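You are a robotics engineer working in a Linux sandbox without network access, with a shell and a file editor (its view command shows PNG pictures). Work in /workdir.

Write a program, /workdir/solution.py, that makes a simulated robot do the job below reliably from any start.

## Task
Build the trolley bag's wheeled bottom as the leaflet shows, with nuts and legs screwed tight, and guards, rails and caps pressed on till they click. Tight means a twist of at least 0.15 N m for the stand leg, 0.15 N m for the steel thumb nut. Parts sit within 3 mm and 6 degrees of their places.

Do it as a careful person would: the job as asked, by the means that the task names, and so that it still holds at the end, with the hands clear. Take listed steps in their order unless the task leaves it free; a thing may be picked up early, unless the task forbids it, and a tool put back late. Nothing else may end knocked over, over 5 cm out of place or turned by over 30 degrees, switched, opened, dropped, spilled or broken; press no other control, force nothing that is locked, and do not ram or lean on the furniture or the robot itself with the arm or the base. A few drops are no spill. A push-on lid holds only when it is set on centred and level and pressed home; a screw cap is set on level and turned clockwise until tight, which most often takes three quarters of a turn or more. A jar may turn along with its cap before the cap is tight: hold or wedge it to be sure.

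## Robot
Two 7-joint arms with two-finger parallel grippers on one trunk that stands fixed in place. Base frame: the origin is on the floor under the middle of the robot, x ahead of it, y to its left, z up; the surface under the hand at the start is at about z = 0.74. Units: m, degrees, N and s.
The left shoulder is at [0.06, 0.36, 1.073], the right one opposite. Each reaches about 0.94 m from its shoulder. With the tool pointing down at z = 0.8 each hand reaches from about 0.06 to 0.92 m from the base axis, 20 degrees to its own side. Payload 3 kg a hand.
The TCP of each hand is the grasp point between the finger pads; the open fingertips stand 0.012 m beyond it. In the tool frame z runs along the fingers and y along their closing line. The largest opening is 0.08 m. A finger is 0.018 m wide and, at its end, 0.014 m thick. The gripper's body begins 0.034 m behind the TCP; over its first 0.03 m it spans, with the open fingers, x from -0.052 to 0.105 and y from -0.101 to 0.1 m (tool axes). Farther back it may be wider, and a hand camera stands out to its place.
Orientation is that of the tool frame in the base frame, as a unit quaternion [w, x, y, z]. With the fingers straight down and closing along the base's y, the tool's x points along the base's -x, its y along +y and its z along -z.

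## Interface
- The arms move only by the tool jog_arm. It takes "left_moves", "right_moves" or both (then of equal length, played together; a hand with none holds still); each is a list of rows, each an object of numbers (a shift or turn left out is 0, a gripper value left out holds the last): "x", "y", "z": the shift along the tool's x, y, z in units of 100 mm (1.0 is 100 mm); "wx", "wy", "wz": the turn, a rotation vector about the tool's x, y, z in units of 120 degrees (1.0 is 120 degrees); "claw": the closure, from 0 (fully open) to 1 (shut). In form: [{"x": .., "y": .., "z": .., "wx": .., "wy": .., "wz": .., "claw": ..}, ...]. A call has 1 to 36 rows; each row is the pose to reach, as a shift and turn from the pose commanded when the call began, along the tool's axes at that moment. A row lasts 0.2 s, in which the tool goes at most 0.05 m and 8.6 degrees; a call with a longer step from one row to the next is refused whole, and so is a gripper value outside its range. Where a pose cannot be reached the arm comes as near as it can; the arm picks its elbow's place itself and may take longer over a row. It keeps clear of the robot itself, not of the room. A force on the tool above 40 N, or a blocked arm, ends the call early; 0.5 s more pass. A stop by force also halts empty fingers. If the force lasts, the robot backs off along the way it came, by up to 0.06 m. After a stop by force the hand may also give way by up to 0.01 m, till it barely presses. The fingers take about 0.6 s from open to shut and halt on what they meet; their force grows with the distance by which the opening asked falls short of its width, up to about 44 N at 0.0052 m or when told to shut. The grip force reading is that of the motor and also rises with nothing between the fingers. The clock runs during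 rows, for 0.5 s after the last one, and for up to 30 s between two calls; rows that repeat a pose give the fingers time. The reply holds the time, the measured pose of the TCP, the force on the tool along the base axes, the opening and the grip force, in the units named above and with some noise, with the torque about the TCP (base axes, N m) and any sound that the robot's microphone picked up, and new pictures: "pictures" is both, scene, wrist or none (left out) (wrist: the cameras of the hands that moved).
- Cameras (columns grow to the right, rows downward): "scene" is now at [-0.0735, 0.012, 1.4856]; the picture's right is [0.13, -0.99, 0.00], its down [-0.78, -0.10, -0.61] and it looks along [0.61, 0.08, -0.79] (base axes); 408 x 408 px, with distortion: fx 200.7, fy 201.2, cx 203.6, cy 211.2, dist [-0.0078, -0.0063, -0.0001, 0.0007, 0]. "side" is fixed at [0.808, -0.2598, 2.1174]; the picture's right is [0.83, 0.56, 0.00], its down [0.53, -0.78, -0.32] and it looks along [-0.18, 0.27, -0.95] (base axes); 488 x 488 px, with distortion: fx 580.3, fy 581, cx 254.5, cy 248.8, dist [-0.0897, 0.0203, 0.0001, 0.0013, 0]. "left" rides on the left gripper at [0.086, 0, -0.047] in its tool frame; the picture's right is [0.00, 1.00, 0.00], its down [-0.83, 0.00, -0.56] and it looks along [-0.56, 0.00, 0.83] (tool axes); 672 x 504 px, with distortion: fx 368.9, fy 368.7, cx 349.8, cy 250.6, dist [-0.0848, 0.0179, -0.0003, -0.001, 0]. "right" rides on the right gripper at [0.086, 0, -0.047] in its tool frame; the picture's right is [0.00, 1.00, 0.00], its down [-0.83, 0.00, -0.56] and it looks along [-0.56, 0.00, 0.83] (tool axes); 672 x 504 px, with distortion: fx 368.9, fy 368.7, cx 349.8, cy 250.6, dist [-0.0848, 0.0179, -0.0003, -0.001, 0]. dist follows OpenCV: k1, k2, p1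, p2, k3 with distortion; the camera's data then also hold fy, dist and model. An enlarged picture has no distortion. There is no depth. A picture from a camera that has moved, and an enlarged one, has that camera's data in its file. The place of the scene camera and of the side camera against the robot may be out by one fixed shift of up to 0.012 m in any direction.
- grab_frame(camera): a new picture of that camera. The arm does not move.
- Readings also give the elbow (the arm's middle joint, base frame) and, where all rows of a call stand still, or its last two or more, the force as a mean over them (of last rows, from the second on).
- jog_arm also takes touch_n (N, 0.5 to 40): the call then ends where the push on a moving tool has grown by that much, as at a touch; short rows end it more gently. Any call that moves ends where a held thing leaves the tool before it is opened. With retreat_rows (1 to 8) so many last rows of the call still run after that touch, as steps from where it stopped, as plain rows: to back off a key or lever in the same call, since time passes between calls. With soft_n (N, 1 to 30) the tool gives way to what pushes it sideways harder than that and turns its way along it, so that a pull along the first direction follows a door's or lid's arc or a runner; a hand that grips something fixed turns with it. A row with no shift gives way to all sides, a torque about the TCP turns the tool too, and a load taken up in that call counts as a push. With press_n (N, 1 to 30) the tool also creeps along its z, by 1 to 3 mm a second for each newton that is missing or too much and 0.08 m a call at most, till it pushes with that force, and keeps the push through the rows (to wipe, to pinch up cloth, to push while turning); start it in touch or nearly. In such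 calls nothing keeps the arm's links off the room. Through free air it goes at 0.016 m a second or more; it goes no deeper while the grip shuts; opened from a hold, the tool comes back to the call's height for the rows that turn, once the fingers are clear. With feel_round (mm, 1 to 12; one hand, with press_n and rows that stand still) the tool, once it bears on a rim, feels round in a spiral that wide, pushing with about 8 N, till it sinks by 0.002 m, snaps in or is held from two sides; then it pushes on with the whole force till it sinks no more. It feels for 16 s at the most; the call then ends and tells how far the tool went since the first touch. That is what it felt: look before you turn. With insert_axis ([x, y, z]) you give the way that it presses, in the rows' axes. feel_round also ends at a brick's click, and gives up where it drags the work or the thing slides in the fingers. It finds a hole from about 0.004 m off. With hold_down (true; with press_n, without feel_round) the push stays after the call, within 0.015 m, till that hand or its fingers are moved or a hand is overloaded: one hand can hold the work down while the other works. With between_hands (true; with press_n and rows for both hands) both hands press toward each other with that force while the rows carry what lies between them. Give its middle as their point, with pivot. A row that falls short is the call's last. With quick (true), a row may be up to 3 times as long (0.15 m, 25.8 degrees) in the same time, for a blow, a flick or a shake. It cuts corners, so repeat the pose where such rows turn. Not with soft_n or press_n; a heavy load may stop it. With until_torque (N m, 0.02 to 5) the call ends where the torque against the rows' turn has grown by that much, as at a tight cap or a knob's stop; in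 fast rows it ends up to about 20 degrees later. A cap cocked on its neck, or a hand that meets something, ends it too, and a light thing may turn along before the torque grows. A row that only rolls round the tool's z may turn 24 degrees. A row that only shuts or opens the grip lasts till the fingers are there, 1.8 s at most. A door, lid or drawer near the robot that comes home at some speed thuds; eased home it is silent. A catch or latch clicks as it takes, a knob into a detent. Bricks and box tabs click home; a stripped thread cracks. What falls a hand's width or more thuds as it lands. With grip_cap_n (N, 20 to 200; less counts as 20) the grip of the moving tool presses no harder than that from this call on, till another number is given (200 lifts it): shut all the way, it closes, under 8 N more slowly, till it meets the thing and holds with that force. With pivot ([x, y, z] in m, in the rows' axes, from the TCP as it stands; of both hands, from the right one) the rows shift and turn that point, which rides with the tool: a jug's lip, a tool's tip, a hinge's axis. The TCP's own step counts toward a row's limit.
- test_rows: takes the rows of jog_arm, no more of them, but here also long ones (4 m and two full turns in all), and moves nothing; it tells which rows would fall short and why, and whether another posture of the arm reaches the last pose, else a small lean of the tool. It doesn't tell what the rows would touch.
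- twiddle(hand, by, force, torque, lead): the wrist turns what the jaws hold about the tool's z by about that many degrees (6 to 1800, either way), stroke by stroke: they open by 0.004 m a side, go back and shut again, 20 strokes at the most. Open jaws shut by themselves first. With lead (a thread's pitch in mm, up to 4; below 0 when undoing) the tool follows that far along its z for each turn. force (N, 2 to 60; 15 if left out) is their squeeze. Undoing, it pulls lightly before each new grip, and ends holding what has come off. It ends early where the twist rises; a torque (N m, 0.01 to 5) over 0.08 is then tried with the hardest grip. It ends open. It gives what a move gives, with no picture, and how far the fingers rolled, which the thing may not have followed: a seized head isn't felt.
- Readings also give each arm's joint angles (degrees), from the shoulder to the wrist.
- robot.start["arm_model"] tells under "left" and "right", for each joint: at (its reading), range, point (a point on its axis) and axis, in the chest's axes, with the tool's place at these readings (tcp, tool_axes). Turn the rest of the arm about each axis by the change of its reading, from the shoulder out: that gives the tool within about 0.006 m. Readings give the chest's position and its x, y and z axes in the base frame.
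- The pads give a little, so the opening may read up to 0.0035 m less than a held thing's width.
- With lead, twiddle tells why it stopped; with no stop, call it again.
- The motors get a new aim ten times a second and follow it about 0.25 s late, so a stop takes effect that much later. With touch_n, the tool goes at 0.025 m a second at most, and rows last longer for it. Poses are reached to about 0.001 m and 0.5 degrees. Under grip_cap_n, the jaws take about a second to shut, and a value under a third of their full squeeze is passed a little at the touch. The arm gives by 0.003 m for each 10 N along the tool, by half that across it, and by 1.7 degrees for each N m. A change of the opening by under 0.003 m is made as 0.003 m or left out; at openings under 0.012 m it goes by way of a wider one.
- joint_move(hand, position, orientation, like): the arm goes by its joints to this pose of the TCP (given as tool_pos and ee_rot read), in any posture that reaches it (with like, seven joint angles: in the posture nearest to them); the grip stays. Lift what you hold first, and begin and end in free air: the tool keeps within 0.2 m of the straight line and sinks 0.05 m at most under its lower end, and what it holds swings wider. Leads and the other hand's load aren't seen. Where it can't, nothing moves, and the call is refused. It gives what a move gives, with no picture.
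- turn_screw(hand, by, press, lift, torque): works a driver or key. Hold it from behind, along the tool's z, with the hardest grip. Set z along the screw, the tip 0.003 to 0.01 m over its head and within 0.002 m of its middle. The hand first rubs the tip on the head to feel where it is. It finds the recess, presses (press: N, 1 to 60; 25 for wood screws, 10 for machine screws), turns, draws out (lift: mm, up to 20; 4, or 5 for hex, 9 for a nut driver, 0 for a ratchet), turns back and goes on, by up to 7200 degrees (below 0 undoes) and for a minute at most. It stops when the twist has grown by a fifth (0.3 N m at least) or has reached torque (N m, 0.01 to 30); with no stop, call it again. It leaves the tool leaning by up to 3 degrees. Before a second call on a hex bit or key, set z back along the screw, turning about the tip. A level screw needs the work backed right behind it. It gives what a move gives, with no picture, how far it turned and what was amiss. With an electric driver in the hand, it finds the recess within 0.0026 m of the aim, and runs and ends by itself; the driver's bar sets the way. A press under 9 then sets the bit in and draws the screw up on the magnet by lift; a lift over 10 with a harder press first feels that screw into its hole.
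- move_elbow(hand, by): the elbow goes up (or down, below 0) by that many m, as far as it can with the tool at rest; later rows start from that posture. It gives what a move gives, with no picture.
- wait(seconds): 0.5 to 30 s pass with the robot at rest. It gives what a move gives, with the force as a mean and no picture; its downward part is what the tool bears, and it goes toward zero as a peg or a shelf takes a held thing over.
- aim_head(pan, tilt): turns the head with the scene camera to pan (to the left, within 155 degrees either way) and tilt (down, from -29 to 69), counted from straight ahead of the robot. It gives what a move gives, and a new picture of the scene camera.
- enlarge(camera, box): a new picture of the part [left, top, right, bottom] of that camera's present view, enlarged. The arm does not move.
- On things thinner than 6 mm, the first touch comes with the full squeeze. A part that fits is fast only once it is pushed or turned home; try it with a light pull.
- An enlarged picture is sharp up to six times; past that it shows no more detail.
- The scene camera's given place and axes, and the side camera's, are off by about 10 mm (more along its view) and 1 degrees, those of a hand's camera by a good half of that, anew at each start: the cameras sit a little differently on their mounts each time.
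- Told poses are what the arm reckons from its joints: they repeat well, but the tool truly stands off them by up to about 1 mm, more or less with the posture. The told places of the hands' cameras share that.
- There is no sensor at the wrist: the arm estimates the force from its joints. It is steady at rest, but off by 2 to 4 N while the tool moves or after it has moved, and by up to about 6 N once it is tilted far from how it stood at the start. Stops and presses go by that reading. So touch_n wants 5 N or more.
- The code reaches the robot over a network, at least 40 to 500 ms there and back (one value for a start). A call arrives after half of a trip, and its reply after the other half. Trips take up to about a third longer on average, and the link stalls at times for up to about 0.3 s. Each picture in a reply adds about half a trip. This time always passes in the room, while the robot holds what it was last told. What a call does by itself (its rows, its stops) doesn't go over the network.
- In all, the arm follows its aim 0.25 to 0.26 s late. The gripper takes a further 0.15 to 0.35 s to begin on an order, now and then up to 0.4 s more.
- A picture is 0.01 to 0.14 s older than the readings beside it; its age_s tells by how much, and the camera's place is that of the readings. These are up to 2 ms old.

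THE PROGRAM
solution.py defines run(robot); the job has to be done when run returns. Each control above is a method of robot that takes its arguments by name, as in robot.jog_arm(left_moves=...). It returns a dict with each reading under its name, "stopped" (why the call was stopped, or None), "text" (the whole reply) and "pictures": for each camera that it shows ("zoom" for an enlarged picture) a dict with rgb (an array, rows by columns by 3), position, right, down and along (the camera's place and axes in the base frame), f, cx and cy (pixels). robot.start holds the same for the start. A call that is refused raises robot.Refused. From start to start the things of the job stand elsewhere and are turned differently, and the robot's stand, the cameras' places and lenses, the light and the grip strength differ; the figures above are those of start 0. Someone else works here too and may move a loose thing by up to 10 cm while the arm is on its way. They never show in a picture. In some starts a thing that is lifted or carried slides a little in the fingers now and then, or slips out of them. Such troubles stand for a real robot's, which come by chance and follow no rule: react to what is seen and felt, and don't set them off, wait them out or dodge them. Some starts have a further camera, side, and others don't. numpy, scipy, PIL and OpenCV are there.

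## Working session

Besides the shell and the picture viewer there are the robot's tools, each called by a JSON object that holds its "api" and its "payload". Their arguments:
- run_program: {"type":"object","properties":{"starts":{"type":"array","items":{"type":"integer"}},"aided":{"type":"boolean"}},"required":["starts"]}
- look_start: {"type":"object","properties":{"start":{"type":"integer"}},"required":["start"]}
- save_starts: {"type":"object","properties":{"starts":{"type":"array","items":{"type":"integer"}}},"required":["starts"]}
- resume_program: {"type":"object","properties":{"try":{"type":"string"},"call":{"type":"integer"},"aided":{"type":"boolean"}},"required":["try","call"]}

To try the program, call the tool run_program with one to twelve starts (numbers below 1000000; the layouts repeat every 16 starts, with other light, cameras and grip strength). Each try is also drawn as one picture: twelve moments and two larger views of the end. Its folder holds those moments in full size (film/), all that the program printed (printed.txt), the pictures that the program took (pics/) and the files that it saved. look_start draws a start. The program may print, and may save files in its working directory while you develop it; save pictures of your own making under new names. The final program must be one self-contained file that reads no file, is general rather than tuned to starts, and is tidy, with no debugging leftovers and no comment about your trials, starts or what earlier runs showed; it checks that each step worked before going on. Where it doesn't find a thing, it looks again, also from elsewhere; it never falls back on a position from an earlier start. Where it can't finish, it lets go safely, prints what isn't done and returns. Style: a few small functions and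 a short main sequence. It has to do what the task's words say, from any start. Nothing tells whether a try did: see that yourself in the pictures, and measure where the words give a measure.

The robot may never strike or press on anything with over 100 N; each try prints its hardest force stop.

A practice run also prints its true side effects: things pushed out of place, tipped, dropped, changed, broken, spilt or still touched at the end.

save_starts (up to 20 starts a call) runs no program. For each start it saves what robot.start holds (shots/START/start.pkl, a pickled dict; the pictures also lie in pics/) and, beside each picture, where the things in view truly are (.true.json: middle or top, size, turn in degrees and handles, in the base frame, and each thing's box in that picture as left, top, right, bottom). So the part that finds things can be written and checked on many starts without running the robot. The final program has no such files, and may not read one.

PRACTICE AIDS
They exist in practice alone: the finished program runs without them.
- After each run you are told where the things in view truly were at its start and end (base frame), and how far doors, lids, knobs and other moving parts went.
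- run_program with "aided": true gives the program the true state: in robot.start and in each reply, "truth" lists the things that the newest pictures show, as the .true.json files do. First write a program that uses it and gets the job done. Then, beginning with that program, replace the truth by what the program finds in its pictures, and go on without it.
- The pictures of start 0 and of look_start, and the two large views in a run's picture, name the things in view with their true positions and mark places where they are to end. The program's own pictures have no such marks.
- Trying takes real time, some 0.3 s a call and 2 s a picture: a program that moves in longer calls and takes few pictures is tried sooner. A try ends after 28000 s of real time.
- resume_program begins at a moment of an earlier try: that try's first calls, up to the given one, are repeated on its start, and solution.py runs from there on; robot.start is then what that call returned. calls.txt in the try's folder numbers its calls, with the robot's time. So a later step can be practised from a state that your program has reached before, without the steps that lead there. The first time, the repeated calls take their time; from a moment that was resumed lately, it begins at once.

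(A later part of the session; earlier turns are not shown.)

```bash
cd /workdir && cat src/a_geometry.py src/b_parts.py src/c_vision.py
```

```text
"""Builds the wheeled bottom of a trolley bag with two arms.

Every part is a small model of convex solids. The hand cameras find a part by its colour and
outline and measure it by its edges; a planner picks the arm and grasp, and sets the part down
on the way where it has to be turned over or passed on. Lengths are in m unless marked as mm.
"""
from contextlib import suppress
from copy import copy
from dataclasses import dataclass, replace
from functools import lru_cache
from itertools import product

import cv2
import numpy as np
from numpy.linalg import inv, norm
from scipy.optimize import least_squares
from scipy.spatial import ConvexHull
from scipy.spatial.transform import Rotation

MM = 0.001
TABLE = 0.74


# ---------------------------------------------------------------- geometry

def shift(x=0.0, y=0.0, z=0.0):
    T = np.eye(4)
    T[:3, 3] = x, y, z
    return T


def twist(v):
    """The pose given by a shift v[:3] and a rotation vector v[3:]."""
    T = shift(*v[:3])
    T[:3, :3] = cv2.Rodrigues(np.array(v[3:], float))[0]
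    return T


def untwist(T):
    return np.r_[T[:3, 3], Rotation.from_matrix(T[:3, :3]).as_rotvec()]


def turn(axis, degrees):
    return twist(np.eye(6)[3 + "xyz".index(axis)] * np.radians(degrees))


def about(point, T):
    """The motion T, made about a point instead of the origin."""
    return shift(*point) @ T @ shift(*-np.asarray(point))


def apply(T, points):
    return np.asarray(points) @ T[:3, :3].T + T[:3, 3]


def angle(a, b):
    return np.degrees(np.arctan2(norm(np.cross(a, b), axis=-1), np.dot(a, b)))


def heading(T):
    """How far a pose is turned about the upright axis."""
    return np.degrees(np.arctan2(T[1, 0] - T[0, 1], T[0, 0] + T[1, 1]))


def unit(v):
    return v / norm(v, axis=-1, keepdims=True)


def ring(r, z, x=0, y=0, n=32):
    a = np.arange(n) * 2 * np.pi / n
    return np.c_[x + r * np.cos(a), y + r * np.sin(a), np.full(n, z)]


def lathe(*profile, x=0, y=0, n=32):
    return np.vstack([ring(r, z, x, y, n) for r, z in profile])


def slab(length, width, r, z0, z1, x=0):
    """A plate with rounded corners."""
    a = np.radians(np.add.outer(np.arange(4) * 90, np.linspace(0, 90, 6))).ravel()
    u = x + np.repeat([1, -1, -1, 1], 6) * (length / 2 - r) + r * np.cos(a)
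    v = np.repeat([1, 1, -1, -1], 6) * (width / 2 - r) + r * np.sin(a)
    return np.vstack([np.c_[u, v, np.full(24, z)] for z in (z0, z1)])


def prism(profile, y0, y1):
    return np.array([(x, y, z) for x, z in profile for y in (y0, y1)], float)


def box(x0, x1, y0, y1, z0, z1):
    return prism(product((x0, x1), (z0, z1)), y0, y1)


def cage(x0, x1, y0, y1, z0, z1, step):
    """Points on the face z1 of a box and on the edges that lead away from it."""
    axes = [np.linspace(a, b, int(np.ceil((b - a) / step)) + 1) for a, b in ((x0, x1), (y0, y1), (z0, z1))]
    x, y, z = np.array(list(product(*axes))).T
    return np.c_[x, y, z][(z == z1) | (np.isin(x, (x0, x1)) & np.isin(y, (y0, y1)))]


def pin(x, y, r, z0, z1):
    return lathe((r, z0), (r, z1 - 2), (r - 1, z1), x=x, y=y, n=16)


def paired(*solids):
    """The solids together with their copies half a turn about z."""
    return [s * (k, k, 1) for s in solids for k in (1, -1)]


class Shape:
    """Convex solids and circles (x, y, z, radius, facing), all in mm, with points along their edges.

    Shiny solids take up room, but their outline is not relied on.
    """

    def __init__(self, solids, circles=(), shiny=(), step=2.5):
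        hulls = [ConvexHull(np.asarray(s, float) * MM) for s in [*solids, *shiny]]
        self.solids = [h.points[h.vertices] for h in hulls]
        self.planes = [np.unique(h.equations.round(7), axis=0) for h in hulls]
        self.corners = np.vstack(self.solids)
        self.middle = (self.corners.min(0) + self.corners.max(0)) / 2
        rows = np.array([row for h in hulls[:len(solids)] for row in self.edge_points(h, step * MM)])
        rows = rows[~self.seams(rows[:, :3], rows[:, 6:9], rows[:, 9:])]
        rims = [np.r_[(p * r + (x, y, z)) * MM, np.cross((0, 0, 1), p) * r * MM * np.pi / 8, 0, 0, up, 0, 0, up]
                for x, y, z, r, up in circles for p in ring(1, 0, n=16)]
        self.points, self.spans, self.left, self.right = np.split(np.vstack([rows, *rims]), 4, axis=1)
        self.sharp = (np.sum(self.left * self.right, 1) < 0.8) | (np.arange(len(self.points)) >= len(rows))

    @staticmethod
    def edge_points(hull, step):
        """Rows of a point, the piece of edge it stands for, and the normals of the two faces there."""
        for face, neighbours in enumerate(hull.neighbors):
            for k, other in enumerate(neighbours):
                left, right = hull.equations[[face, other], :3]
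                if face < other and left @ right < 0.9999:
                    a, b = hull.points[np.delete(hull.simplices[face], k)]
                    n = max(1, round(norm(b - a) / step))
                    yield from (np.r_[a + (b - a) * (i + 0.5) / n, (b - a) / n, left, right] for i in range(n))

    def holds(self, points):
        return np.any([(points @ p[:, :3].T + p[:, 3]).max(1) < 0 for p in self.planes], axis=0)

    def seams(self, points, left, right):
        """Which edge points lie where two solids join without a crease."""
        across = 0.3 * MM * (left - right)
        return (self.holds(points + across) | self.holds(points - across)) & ~self.holds(
            points + 0.3 * MM * (left + right))

    def hides(self, points, eye, grow=-0.1 * MM):
        hidden = np.zeros(len(points), bool)
        for p in self.planes:
            near, far = points @ p[:, :3].T + p[:, 3] - grow, p[:, :3] @ eye + p[:, 3] - grow
            t = near / (near - far + 1e-12)
            hidden |= np.where(near > far, t, 0).max(1).clip(0) < np.where(near < far, t, 1).min(1).clip(None, 1)
        return hidden

    def visible(self, eye):
        """The indices of the outline and crease points that show from the eye."""
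        sight = eye - self.points
        left, right = np.sum(sight * self.left, 1) > 0, np.sum(sight * self.right, 1) > 0
        i = np.flatnonzero((left != right) | (left & self.sharp))
        return i[~self.hides(self.points[i], eye)]


def joined(things):
    """One shape made of several (shape, pose); every other edge point of theirs is enough."""
    whole = copy(things[0][0])
    whole.solids = [apply(T, solid) for shape, T in things for solid in shape.solids]
    whole.planes = [planes @ inv(T) for shape, T in things for planes in shape.planes]
    rows = [np.c_[apply(T, s.points), 2 * s.spans @ T[:3, :3].T, s.left @ T[:3, :3].T, s.right @ T[:3, :3].T]
            for s, T in things]
    whole.points, whole.spans, whole.left, whole.right = np.split(np.vstack(rows)[::2], 4, axis=1)
    whole.sharp = np.concatenate([shape.sharp for shape, _ in things])[::2]
    return whole


# ---------------------------------------------------------------- the kit (mm)

SIGNS = list(product((1, -1), repeat=2))
LEG_STUDS = [(-76, 108), (-76, -108)]
CRADLE_STUDS = [(x, y) for y in (108, -108) for x in (87, -13)]
HANDLE_PINS = [(-58, 54), (-58, -54)]
RAIL_PINS = [(x, y) for x in (80, 44) for y in (45, -45)]
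BASE_HEIGHT, BOARD_HEIGHT = 27.7 * MM, 8 * MM

STUDS = [(x, y, 17.9) for x, y in LEG_STUDS] + [(x, y, 13.9) for x, y in CRADLE_STUDS]
BASE = Shape([np.vstack([slab(214.5 - 2 * d, 289.5 - 2 * d, 17.8 - d, -24.5, -z, x=1.8)
                         for d, z in ((0, 3.9), (0.52, 1.95), (1.95, 0.52), (3.9, 0))])]
             + [pin(x, y, 3.9, 0, 13) for x, y in HANDLE_PINS] + [pin(x, y, 2.9, 0, 11.5) for x, y in RAIL_PINS],
             [(x, y, z, 3, 1) for x, y, z in STUDS], [pin(x, y, 4, 0, z - 0.1) for x, y, z in STUDS], step=4)

HORN = [(4.6, 29.1), (19.8, 29.1), (17.5, 40.4), (7.1, 40.4), (4.6, 36.4)]
CRADLE = Shape([slab(128, 52, 10, 0, 5)] + paired(
    prism([(-26, 4), (26, 4), (19.8, 29.1), (-19.8, 29.1)], 12.5, 22.5), prism(HORN, 12.5, 22.5),
    prism(HORN, -22.5, -12.5), pin(-12.5, 18, 2.7, 40.4, 48.5)), [(x, 0, 5, 4.7, 1) for x in (50, -50)])
NUT = Shape([lathe((11.8, 0), (12.4, 1), (12.4, 11.1), (11.8, 12.1))], [(0, 0, 12.1, 4.15, 1), (0, 0, 0, 4.15, -1)])
PLATE = Shape([slab(134, 58, 8, 0, 4)], [(45 * a, 18 * b, 4, 3.7, 1) for a, b in SIGNS])
RAIL = Shape([slab(123.3, 14.65, 5.5, 0, 12.3)], [(x, 0, 0, 3, -1) for x in (45, -45)])
HANDLE = Shape([box(-28, 28, -9.7, 9.7, 19.6, 27.2)] + paired(
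    slab(26, 24, 5, 0, 4.3, x=54), prism([(28, 27.2), (25, 19.6), (42.4, 4.3), (35.4, 0.5)], -9.7, 9.7)),
    [(x, 0, 4.3, 4.7, 1) for x in (54, -54)])
CAP = Shape([lathe((9.4, 0), (9.4, 9.9), (7.1, 12.5))], [(0, 0, 0, 4, -1)])
COLLAR = Shape([lathe((18, 0), (18, 7.3), (16.5, 8.8))], [(0, 0, 8.8, 4.6, 1), (0, 0, 0, 4.6, -1)])
LEG = Shape([lathe((13.6, 0), (13.6, 44.5)), lathe((12.4, 44.5), (12.4, 49), (12, 50.5), (10.9, 51.6), (9.4, 52))],
            [(0, 0, 0, 4.3, -1)])
WHEEL = Shape([lathe(*[(r, k * z) for k in (1, -1) for r, z in ((27, 4.7), (25.9, 6.8), (23.2, 10.4))]),
               lathe((3.3, -22), (3.3, 22), n=16)], [(0, 0, 10.4 * k, 18, k) for k in (1, -1)])
GUARD = Shape(paired(slab(72, 52, 8, 0, 8.5).clip((-36, 12.5, 0)), box(28.3, 36, -12.5, 12.5, 0, 8.5)),
              [(-12.5 * k, 18 * k, z, 3, up) for k in (1, -1) for z, up in ((8.5, 1), (0, -1))])


@dataclass(eq=False)
class Kind:
    """A kind of part and how it is handled."""
    name: str
    shape: Shape
    colour: str
    rests: tuple  # the rolls about its x axis in which it can lie; it is mounted in the first
    holds: tuple  # ways to grip it: (height of the contact, closing direction, width, fingertips' overlap past it)
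    lead: float  # how far above its seat it meets what guides it
    round: bool = False
    finish: str = ""
    lean: int = 40  # how far the hand may lean on it, about the fingers' closing line
    drop: float = 0  # how far above its place it may be let go
    aside: float = 0  # how far off its middle it may be gripped


KINDS = {k.name: k for k in (
    Kind("cradle", CRADLE, "grey", (0, 90, 180), ((25, 0, 45, 9),), 14),
    Kind("nut", NUT, "grey", (0, 90), ((6, 0, 24.6, 3),), 9, True, "screw", 90),
    Kind("kick plate", PLATE, "grey", (0,), ((2, 0, 58, 5),), 11.5, drop=6, aside=28),
    Kind("rail", RAIL, "grey", (0, 90, 180), ((6.5, 0, 14.7, 5),), 7.5, False, "click", aside=36),
    Kind("handle", HANDLE, "teal", (0, 90), ((23.5, 0, 19.4, 9),), 13),
    Kind("cap", CAP, "red", (0, 90, 180), ((6, 0, 18.8, 4.5),), 8.7, True, "click", 180),
    Kind("collar", COLLAR, "red", (0, 90, 180), ((4.4, 0, 35.4, 3.4),), 18, True, "", 180),
    Kind("leg", LEG, "grey", (0, 90, 180), ((36, 0, 26.6, 9),), 9, True, "screw", 180),
    Kind("wheel", WHEEL, "orange", (90, 30), ((21, 0, 20.8, 6), (0, 90, 54, 6)), 17, True, drop=2),
    Kind("guard", GUARD, "red", (0, 90, 180), ((4.3, 0, 52, 3.3), (4.3, 90, 72, 3.3)), 18, False, "click", 180))}
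SHELL = Kind("base", BASE, "grey", (0,), (), 0)


@dataclass(eq=False)
class Part:
    kind: Kind
    pose: np.ndarray
    trust: float = 1.0
    fast: bool = False  # whether it has clicked home or been screwed tight

    @property
    def shape(self):
        return self.kind.shape

    @property
    def middle(self):
        return apply(self.pose, self.shape.middle)


def tilt(kind, T):
    """How far a part is from standing as it does when mounted."""
    return angle((T @ turn("x", -kind.rests[0]))[:3, 2], (0, 0, 1))


def leaflet():
    """The parts in the order of the leaflet, each with its pose in the base's axes."""
    def at(name, spots, z, yaw=0):
        kind = KINDS[name]
        return [Part(kind, shift(x * MM, y * MM, z * MM) @ turn("z", yaw) @ turn("x", kind.rests[0])) for x, y in spots]

    cradles = [(37, 108), (37, -108)]
    return (at("cradle", cradles, 0) + at("nut", CRADLE_STUDS, 5) + at("kick plate", [(62, 0)], 0, 90)
            + at("rail", [(80, 0), (44, 0)], 4, 90) + at("handle", [(-58, 0)], 0, 90) + at("cap", HANDLE_PINS, 4.3)
            + at("collar", LEG_STUDS, 0) + at("leg", LEG_STUDS, 9.2) + at("wheel", cradles, 34.6)
            + at("guard", cradles, 41.6))


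# ---------------------------------------------------------------- the hand (mm, tool axes)

def fingers(opening, spare=0):
    """The shape of the two fingers at an opening given in m."""
    y, w = opening / MM / 2, 9.5 + spare
    tip = box(-w, w, y - spare, y + 14 + spare, -9, 12 + spare)
    shank = np.vstack([box(-w, w, y + 8, y + 14 + spare, -9, 8), box(-w - 2, w + 2, y + 10, y + 27 + spare, -36, -29)])
    return Shape(paired(tip, shank), step=99)


@lru_cache(maxsize=None)
def hand_points(width):
    """Points on the hand's underside and edges, with its fingers opened to pass a thing of this width in mm."""
    y = min(width / 2 + 3.5, 40)
    finger = [cage(-9, 9, y, y + 14, -9, 12, 2.5), cage(-10, 10, y + 8, y + 19, -19, -9, 5),
              cage(-11, 11, y + 10, y + 26, -34, -19, 6)]
    body = [cage(-23, 23, -103, 103, -110, -33.5, 8), cage(-54, -22, -19, 19, -84, -41, 9),
            cage(78, 108, -24, 24, -85, -49, 9), cage(-48, 48, -48, 48, -160, -110, 25),
            cage(-60, 60, -60, 60, -280, -160, 40)]
    return (np.vstack(paired(*finger) + body) * MM).astype(np.float32)


PADS = Shape([box(-9.35, 8.15, 40.3 * k, 49.85 * k, -4.7, 10.65) for k in (1, -1)], step=1)
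DOWN = turn("y", 180)
CAMERA = shift(0.086, 0, -0.047) @ turn("y", -34.22) @ turn("z", 90)


# ---------------------------------------------------------------- seeing

# Colours as (log red/green, log blue/green), counted from the colour of the mat.
COLOURS = {"mat": (0, 0), "board": (0.52, -0.07), "grey": (0.35, 0.17), "red": (1.2, 0.23), "orange": (0.95, -0.42),
           "teal": (-0.25, 0.2), "yellow": (0.5, -0.8)}
WIDE = (14, 12, 9, 6, 4, 3, 2, 2)
LEVEL = TABLE + 12 * MM
LEAFLET_SLOPE = 1.75
CELL = 1.5 * MM
ORIGIN = np.array([0.1, -0.78])
GRID = np.stack(np.meshgrid(np.arange(720), np.arange(1040), indexing="ij"), -1) * CELL + ORIGIN


def cells(points):
    """The grid cells under the points, as an index for any map of the table."""
    ij = np.rint((np.asarray(points)[..., :2] - ORIGIN) / CELL).astype(int).clip(0, np.array(GRID.shape[:2]) - 1)
    return ij[..., 0], ij[..., 1]


def disc(radius):
    return cv2.getStructuringElement(cv2.MORPH_ELLIPSE, (2 * round(radius / CELL) + 1,) * 2)


def grown(mask, by):
    """A mask with its border moved out, or in for a length below 0."""
    return (cv2.dilate if by > 0 else cv2.erode)(mask.astype(np.uint8), disc(abs(by))) > 0


def blur(image, sigma):
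    return cv2.GaussianBlur(image.astype(np.float32), (0, 0), sigma)


def camera_pose(picture):
    T = shift(*picture["position"])
    T[:3, :3] = Rotation.from_matrix(np.c_[picture["right"], picture["down"], picture["along"]]).as_matrix()
    return T


class View:
    """A picture with its camera's pose, and the things (shape, pose) known to stand in front of others."""

    def __init__(self, picture, screens=()):
        self.pose = self.told = camera_pose(picture)
< truncated lines 347-562 >
...s in solids]
    corner = np.vstack(spots).min(0).astype(int) - border
    mask = np.zeros(np.vstack(spots).max(0).astype(int) - corner + border + 2, np.uint8)
    for s in spots:
        cv2.fillConvexPoly(mask, cv2.convexHull(np.rint((s - corner)[:, ::-1] * 8).astype(np.int32)), 1, 8, 3)
    return mask, corner


def guesses(kind, blob, eye, z, ground):
    """Resting poses of a kind, as (score, pose), whose silhouette covers some of a blob and little else.

    The blob is a map with 1 inside, 0 outside and 0.5 where that cannot be told.
    """
    cell = np.argwhere(blob == 1)
    spot = cell.mean(0) * CELL + ORIGIN
    border = max(3, round(0.1 * np.ptp(kind.shape.corners[:, 1]) / CELL))
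    found = []
    for roll in kind.rests:
        tries = []
        for yaw in [0] if kind.round and roll % 180 == 0 else range(0, 180, 10):
            T = resting(kind.shape, roll, yaw, *spot, ground[cells(spot)])
            mask, corner = shadow(kind.shape, T, eye, z, border + 1)
            if mask.sum() > 2.5 * len(cell):
                continue
            rim = cv2.dilate(mask, disc(border * CELL)) - mask
            low = (cell.min(0) - np.array(mask.shape) // 2).clip(0)
            high = np.maximum(cell.max(0) + np.array(mask.shape) // 2, low + mask.shape)
            window = np.pad(blob, ((0, 300), (0, 300)))[low[0]:high[0], low[1]:high[1]].astype(np.float32)
            score = cv2.matchTemplate(window, np.float32(mask / mask.sum() - rim / rim.sum()), cv2.TM_CCORR)
            step = (low + np.unravel_index(score.argmax(), score.shape) - corner) * CELL
            at = spot + step * (eye[2] - apply(T, kind.shape.middle)[2]) / (eye[2] - z)
            tries += [(score.max(), resting(kind.shape, roll, yaw + flip, *at, ground[cells(at)]))
                      for flip in ((0, 180) if roll % 180 else (0,))]
        found += sorted(tries, key=lambda t: -t[0])[:4 if roll % 180 else 2]
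    return found


def blobs(mask, least):
    n, labels, stats, _ = cv2.connectedComponentsWithStats(
        cv2.morphologyEx(mask.astype(np.uint8), cv2.MORPH_OPEN, np.ones((2, 2)), anchor=(0, 0)))
    return [labels == k for k in range(1, n) if stats[k, 4] * CELL ** 2 > least]


def standing_out(light, surface):
    """The cells of a plain surface that are much brighter or darker than it is round about."""
    if not surface.any():
        return surface
    level = np.uint8(40 * np.where(surface, light, np.median(light[surface])))
    return surface & (cv2.absdiff(level, cv2.medianBlur(level, 61)) > 8)


def hull(mask):
    points = cv2.findNonZero(mask.astype(np.uint8))
    return mask if points is None else cv2.fillConvexPoly(mask.astype(np.uint8), cv2.convexHull(points), 1) > 0


def stamp(shape, T, eye, z):
    """A shape's silhouette on the plane at height z, as a map of the whole table."""
    mask, corner = shadow(shape, T, eye, z, 0)
    move = np.float32([[1, 0, corner[1]], [0, 1, corner[0]]])
    return cv2.warpAffine(mask, move, GRID.shape[1::-1], flags=cv2.INTER_NEAREST)


def find_base(view, white):
    """The pose of the base in a view from high up, or None."""
    z = TABLE + BASE_HEIGHT
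    mask = grown(grown(view.colour_map(white, z)[0] > list(COLOURS).index("board"), -15 * MM), 15 * MM)
    floor = np.full(mask.shape, z + BASE.corners[:, 2].min())
    poses = [T @ turn("z", flip) for blob in blobs(mask, 0.03) for score, T in guesses(SHELL, blob, view.eye, z, floor)
             if score > 0.6 for flip in (0, 180)]
    poses = [fit(BASE, T, [view], (20, 20, 10, 0.5, 0.5, 8), WIDE) for T in poses]
    best = max(poses, key=lambda T: merit(Part(SHELL, T), [view]), default=None)
    return best if poses and view.agreement(BASE, best)[0] > 0.35 else None


def tidied(kind, T):
    """The same pose, with a round part turned about its axis so that its x axis lies level."""
    if kind.round and abs(T[2, 2]) < 0.9999:
        return T @ turn("z", np.degrees(np.arctan2(-T[2, 0], T[2, 1])))
    return T


def identify(blob, kinds, view, ground, least):
    """The part that explains a blob best, or None; least is the lowest score of a silhouette worth fitting."""
    tries = [(score, kind, T) for kind in kinds for score, T in guesses(kind, blob, view.eye, LEVEL, ground)]
    least = max([least] + [t[0] - 0.2 for t in tries])
    ranked = []
    for score, kind, T in (t for t in tries if t[0] > least):
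        leans = [twist((0, 0, 0, *p)) for p in ring(0.4, 0, n=5)] if kind.round and T[2, 2] > 0.9 else []
        for lean in [np.eye(4)] + leans:
            S = fit(kind.shape, about(apply(T, kind.shape.middle), lean) @ T, [view], (4, 4, 2, 8, 8, 8))
            part = Part(kind, S, view.agreement(kind.shape, S)[0])
            ranked.append((merit(part, [view]) * score, part))
    return max(ranked, key=lambda r: r[0])[1] if ranked else None


def detect(view, mask, unseen, unsure, kinds, ground, least):
    """The parts of these kinds that show whole in a view, given a mask of their colour on the table."""
    parts, todo = [], blobs(mask, 130 * MM ** 2)
    while todo:
        blob = todo.pop()
        part = identify(np.where(blob, 1, 0.5 * (unseen | unsure)), kinds, view, ground, least)
        if part and part.trust > 0.35:
            spot = grown(stamp(part.shape, part.pose, view.eye, LEVEL), 2 * CELL)
            parts += [part] if unseen[spot].mean() < 0.08 else []
            todo += blobs(blob & ~spot, 200 * MM ** 2) if spot[blob].mean() > 0.1 else []
    return parts


def raise_relief(heights, shape, T):
    """Enters the upper side of a shape into a map of heights."""
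    for solid, planes in zip(shape.solids, shape.planes):
        i, j = cells(apply(T, solid))
        window = np.s_[i.min():i.max() + 1, j.min():j.max() + 1]
        p = planes @ inv(T)
        z = -(GRID[window] @ p[:, :2].T + p[:, 3] - 0.3 * MM) / np.where(abs(p[:, 2]) < 1e-6, 1e-6, p[:, 2])
        top, bottom = z[..., p[:, 2] > -1e-6].min(2), z[..., p[:, 2] <= -1e-6].max(2)
        heights[window] = np.maximum(heights[window], np.where(top > bottom, top - 0.3 * MM, 0))


class Bench:
    """What is known of the table: the base, the boards, the loose parts and those that are mounted."""

    def __init__(self, base):
        self.put_base(base)
        self.loose, self.mounted = [], []
        self.mat, self.board = np.zeros((2, *GRID.shape[:2]), bool)

    def built(self):
        """The base and the mounted parts as (shape, pose); the latter keep their own poses in the base's axes."""
        return [(BASE, self.base)] + [(p.shape, self.base @ p.pose) for p in self.mounted]

    def things(self, without=None):
        return self.built() + [(p.shape, p.pose) for p in self.loose if p is not without]

    def lying(self, kind):
        return [p for p in self.loose if p.kind is kind]

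    def missing(self, kind):
        return sum(p.kind is kind for p in leaflet()) - sum(p.kind is kind for p in self.mounted)

    def put_base(self, base):
        self.base = shift(z=TABLE + BASE_HEIGHT - base[2, 3]) @ levelled(base)

    def follow_base(self, view):
        """Measures the loose base again, with all that is on it; False where the view does not bear it out."""
        shape, spread = joined([(s, inv(self.base) @ T) for s, T in self.built()]), (2, 2, 0.5, 0.1, 0.1, 1)
        base, share = best_fit(shape, [self.base], view, spread)
        hidden = view.agreement(shape, base)[1] < 100
        if share < (0.53 if self.mounted else 0.65) and not hidden:
            turned = [about(view.tool[:3, 3], turn("z", a)) @ self.base for a in (0, -2, 2, -4, 4, -7, -10)]
            base, share = best_fit(shape, [base] + [view.slide(shape, T, 40) for T in turned], view, spread, WIDE[3:])
        log("base", (untwist(inv(self.base) @ base) * (1e3, 1e3, 1e3, 57, 57, 57)).round(1), np.round(view.agreement(shape, base), 2))  #DEV
        record("base", SHELL, self.base, [view.behind(self.built()[1:])])  #DEV
        if share > 0.4:
            self.put_base(base)
        return share > 0.4 or hidden

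    def gap(self, seat, view):
        """How many mm above its seat a view shows a part to stand; None where it does not stand there."""
        lifts = [shift(z=z * MM) for z in np.linspace(0, seat.kind.lead, 4)]
        self.follow_base(view.behind([(seat.shape, lift @ self.base @ seat.pose) for lift in lifts[::3]]))
        place, view = self.base @ seat.pose, view.behind(self.built())
        pose, share = best_fit(seat.shape, [lift @ place for lift in lifts], view, (0.3, 0.3, 2, 0.5, 0.5, 0.5), WIDE[2:])
        off = (pose - place)[:3, 3] / MM
        record("check", seat.kind, pose, [view])  #DEV
        log("gap", seat.kind.name, off.round(1), (untwist(inv(place) @ pose)[3:] * 57).round(1), np.round(view.agreement(seat.shape, pose), 2))  #DEV
        upright = norm(untwist(inv(place) @ pose)[3:]) < np.radians(5)
        return off[2] if share > 0.45 and norm(off[:2]) < 2.5 and upright and off[2] > -2.5 else None

    def notice_stray(self, seat, views):
        """Looks for a part that has missed its seat and lies near it, where colours may not tell it apart."""
        views, place = [view.behind(self.built()) for view in views], self.base @ seat.pose
        poses = [fit(seat.shape, view.slide(seat.shape, shift(z=z * MM) @ place, 90), views, (5, 5, 3, 10, 10, 10), WIDE)
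                 for view in views for z in np.linspace(0, seat.kind.lead, 3)]
        shares = [min(support(view, seat.shape, T) for view in views) for T in poses]
        pose, share = poses[np.argmax(shares)], max(shares)
        log("stray", seat.kind.name, ((pose - place)[:3, 3] * 1e3).round(1), round(share, 2))  #DEV
        if share > 0.45 and all(norm(p.pose[:3, 3] - pose[:3, 3]) > 0.01 for p in self.loose):
            self.loose.append(Part(seat.kind, pose, share))

    def footprint(self, shape, T):
        return stamp(shape, T, T[:3, 3] + (0, 0, 99), TABLE)

    def boards(self):
        return [hull(blob) for blob in blobs(grown(grown(self.board & self.on_mat(), -3 * MM), 3 * MM), 0.02)]

    def on_mat(self):
        return hull(grown(self.mat, -4 * MM))

    def clutter(self):
        """Where something other than the kit, such as the leaflet, stands on the mat."""
        free = np.any([self.mat, *self.boards(), grown(self.footprint(BASE, self.base), 15 * MM)], 0)
        other = grown(grown(~free & self.on_mat(), 6 * MM), -6 * MM)
        large = grown(grown(other, -45 * MM), 62 * MM) & grown(grown(other, -10 * MM), 14 * MM)
        return np.any([np.zeros_like(large), *map(hull, blobs(large, 0))], 0)

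    def ground(self):
        """The height of what a loose part would lie on, cell by cell."""
        return np.where(self.footprint(BASE, self.base), self.base[2, 3], TABLE + BOARD_HEIGHT * np.any(self.boards(), 0))

    def heights(self, without=None):
        """The height of everything on the table, cell by cell."""
        clutter = self.clutter()
        depth = cv2.dilate(np.cumsum(clutter, 0, np.float32), np.ones((1, 41))) * CELL
        heights = self.ground() + clutter * (LEAFLET_SLOPE * (depth - 8 * MM)).clip(0.02, 0.3)
        for shape, T in self.things(without):
            raise_relief(heights, shape, T)
        return heights

    def colours(self, view, white):
        """The view's colour map; the mat and the boards that it shows are remembered."""
        index, light = view.colour_map(white, LEVEL)
        seen = {name: index == k for k, name in enumerate(COLOURS)}
        self.mat |= blur(seen["mat"], 2) > 0.6
        self.board |= (blur(seen["board"], 2) > 0.6) & ~self.covered(view)
        return seen, index < 0, light

    def covered(self, view, but=None):
        """Where the mounted parts show in a view's map, but for those of one colour."""
        spots = [stamp(p.shape, self.base @ p.pose, view.eye, LEVEL) for p in self.mounted if p.kind.colour != but]
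        return grown(sum(spots, np.zeros(self.mat.shape, np.uint8)) > 0, 3 * MM)

    def near(self, part):
        """The things that may hide some of a loose part."""
        return [(s, T) for s, T in self.things(without=part) if s is BASE or norm(T[:3, 3] - part.middle) < 0.13]

    def candidates(self, view, white, margin):
        """The cells that a view does not show, and by colour those where a loose part may be and those in doubt."""
        seen, unseen, light = self.colours(view, white)
        unseen |= norm(GRID - view.eye[:2], axis=2) > 1.15 * (view.eye[2] - LEVEL)
        base, clutter = stamp(BASE, self.base, view.eye, LEVEL) > 0, self.clutter()
        covered, rim = self.covered(view), grown(base, 3 * MM) & ~grown(base, -12 * MM)
        for blob in blobs(~(seen["mat"] | seen["board"] | unseen | covered | grown(base, 10 * MM)), 0.003):
            clutter |= blob & (clutter[blob].mean() > 0.3)
        beyond = cv2.distanceTransform(np.uint8(~self.on_mat()), cv2.DIST_L2, 3) * CELL
        free = (beyond < margin) & ~grown(clutter, 4 * MM) & ~unseen
        coloured = self.covered(view, but="grey")
        masks = {name: (mask & free & ~coloured, covered) for name, mask in seen.items()}
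        grey = seen["grey"] & free & ~rim & ~covered
        grey = grey & ~base & (beyond == 0) | standing_out(light, grey & base) | standing_out(light, grey & (beyond > 0))
        masks["grey"] = grey, covered | rim
        return unseen, masks

    def notice(self, view, white, lost=None):
        """Brings the list of loose parts up to date with a view; a lost kind is also looked for beside the mat."""
        unseen, masks = self.candidates(view, white, 0.25 if lost else 0.03)
        rivals, kept, taken = [], [], np.zeros(unseen.shape, bool)
        for part in self.loose:
            spot = stamp(part.shape, part.pose, view.eye, LEVEL) > 0
            if unseen[spot].mean() > 0.08:
                kept.append(part)
                taken |= spot
            else:
                clear = view.behind(self.near(part))
                pose = fit(part.shape, part.pose, [clear], (3, 3, 1, 3, 3, 3))
                rivals.append(Part(part.kind, pose, clear.agreement(part.shape, pose)[0]))
        wanted = [k for k in KINDS.values() if self.missing(k)]
        for colour, (mask, unsure) in masks.items():
            alike = [k for k in wanted if k.colour == colour and lost in (None, k)]
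            if alike:
                rivals += detect(view.behind(self.built()[1:]), mask & ~taken, unseen, unsure, alike, self.ground(),
                                 0.33 if lost else 0.45)
        for part in sorted(rivals, key=lambda p: -merit(p, [view])):
            spot = stamp(part.shape, part.pose, view.eye, LEVEL) > 0
            if part.trust > 0.35 and taken[spot].mean() < 0.4:
                kept.append(part)
                taken |= spot
        ranked = [sorted((p for p in kept if p.kind is k), key=lambda p: -p.trust) for k in wanted]
        self.loose = [p for parts in ranked for n, p in enumerate(parts) if n < self.missing(p.kind) or p.trust > 0.55]
```

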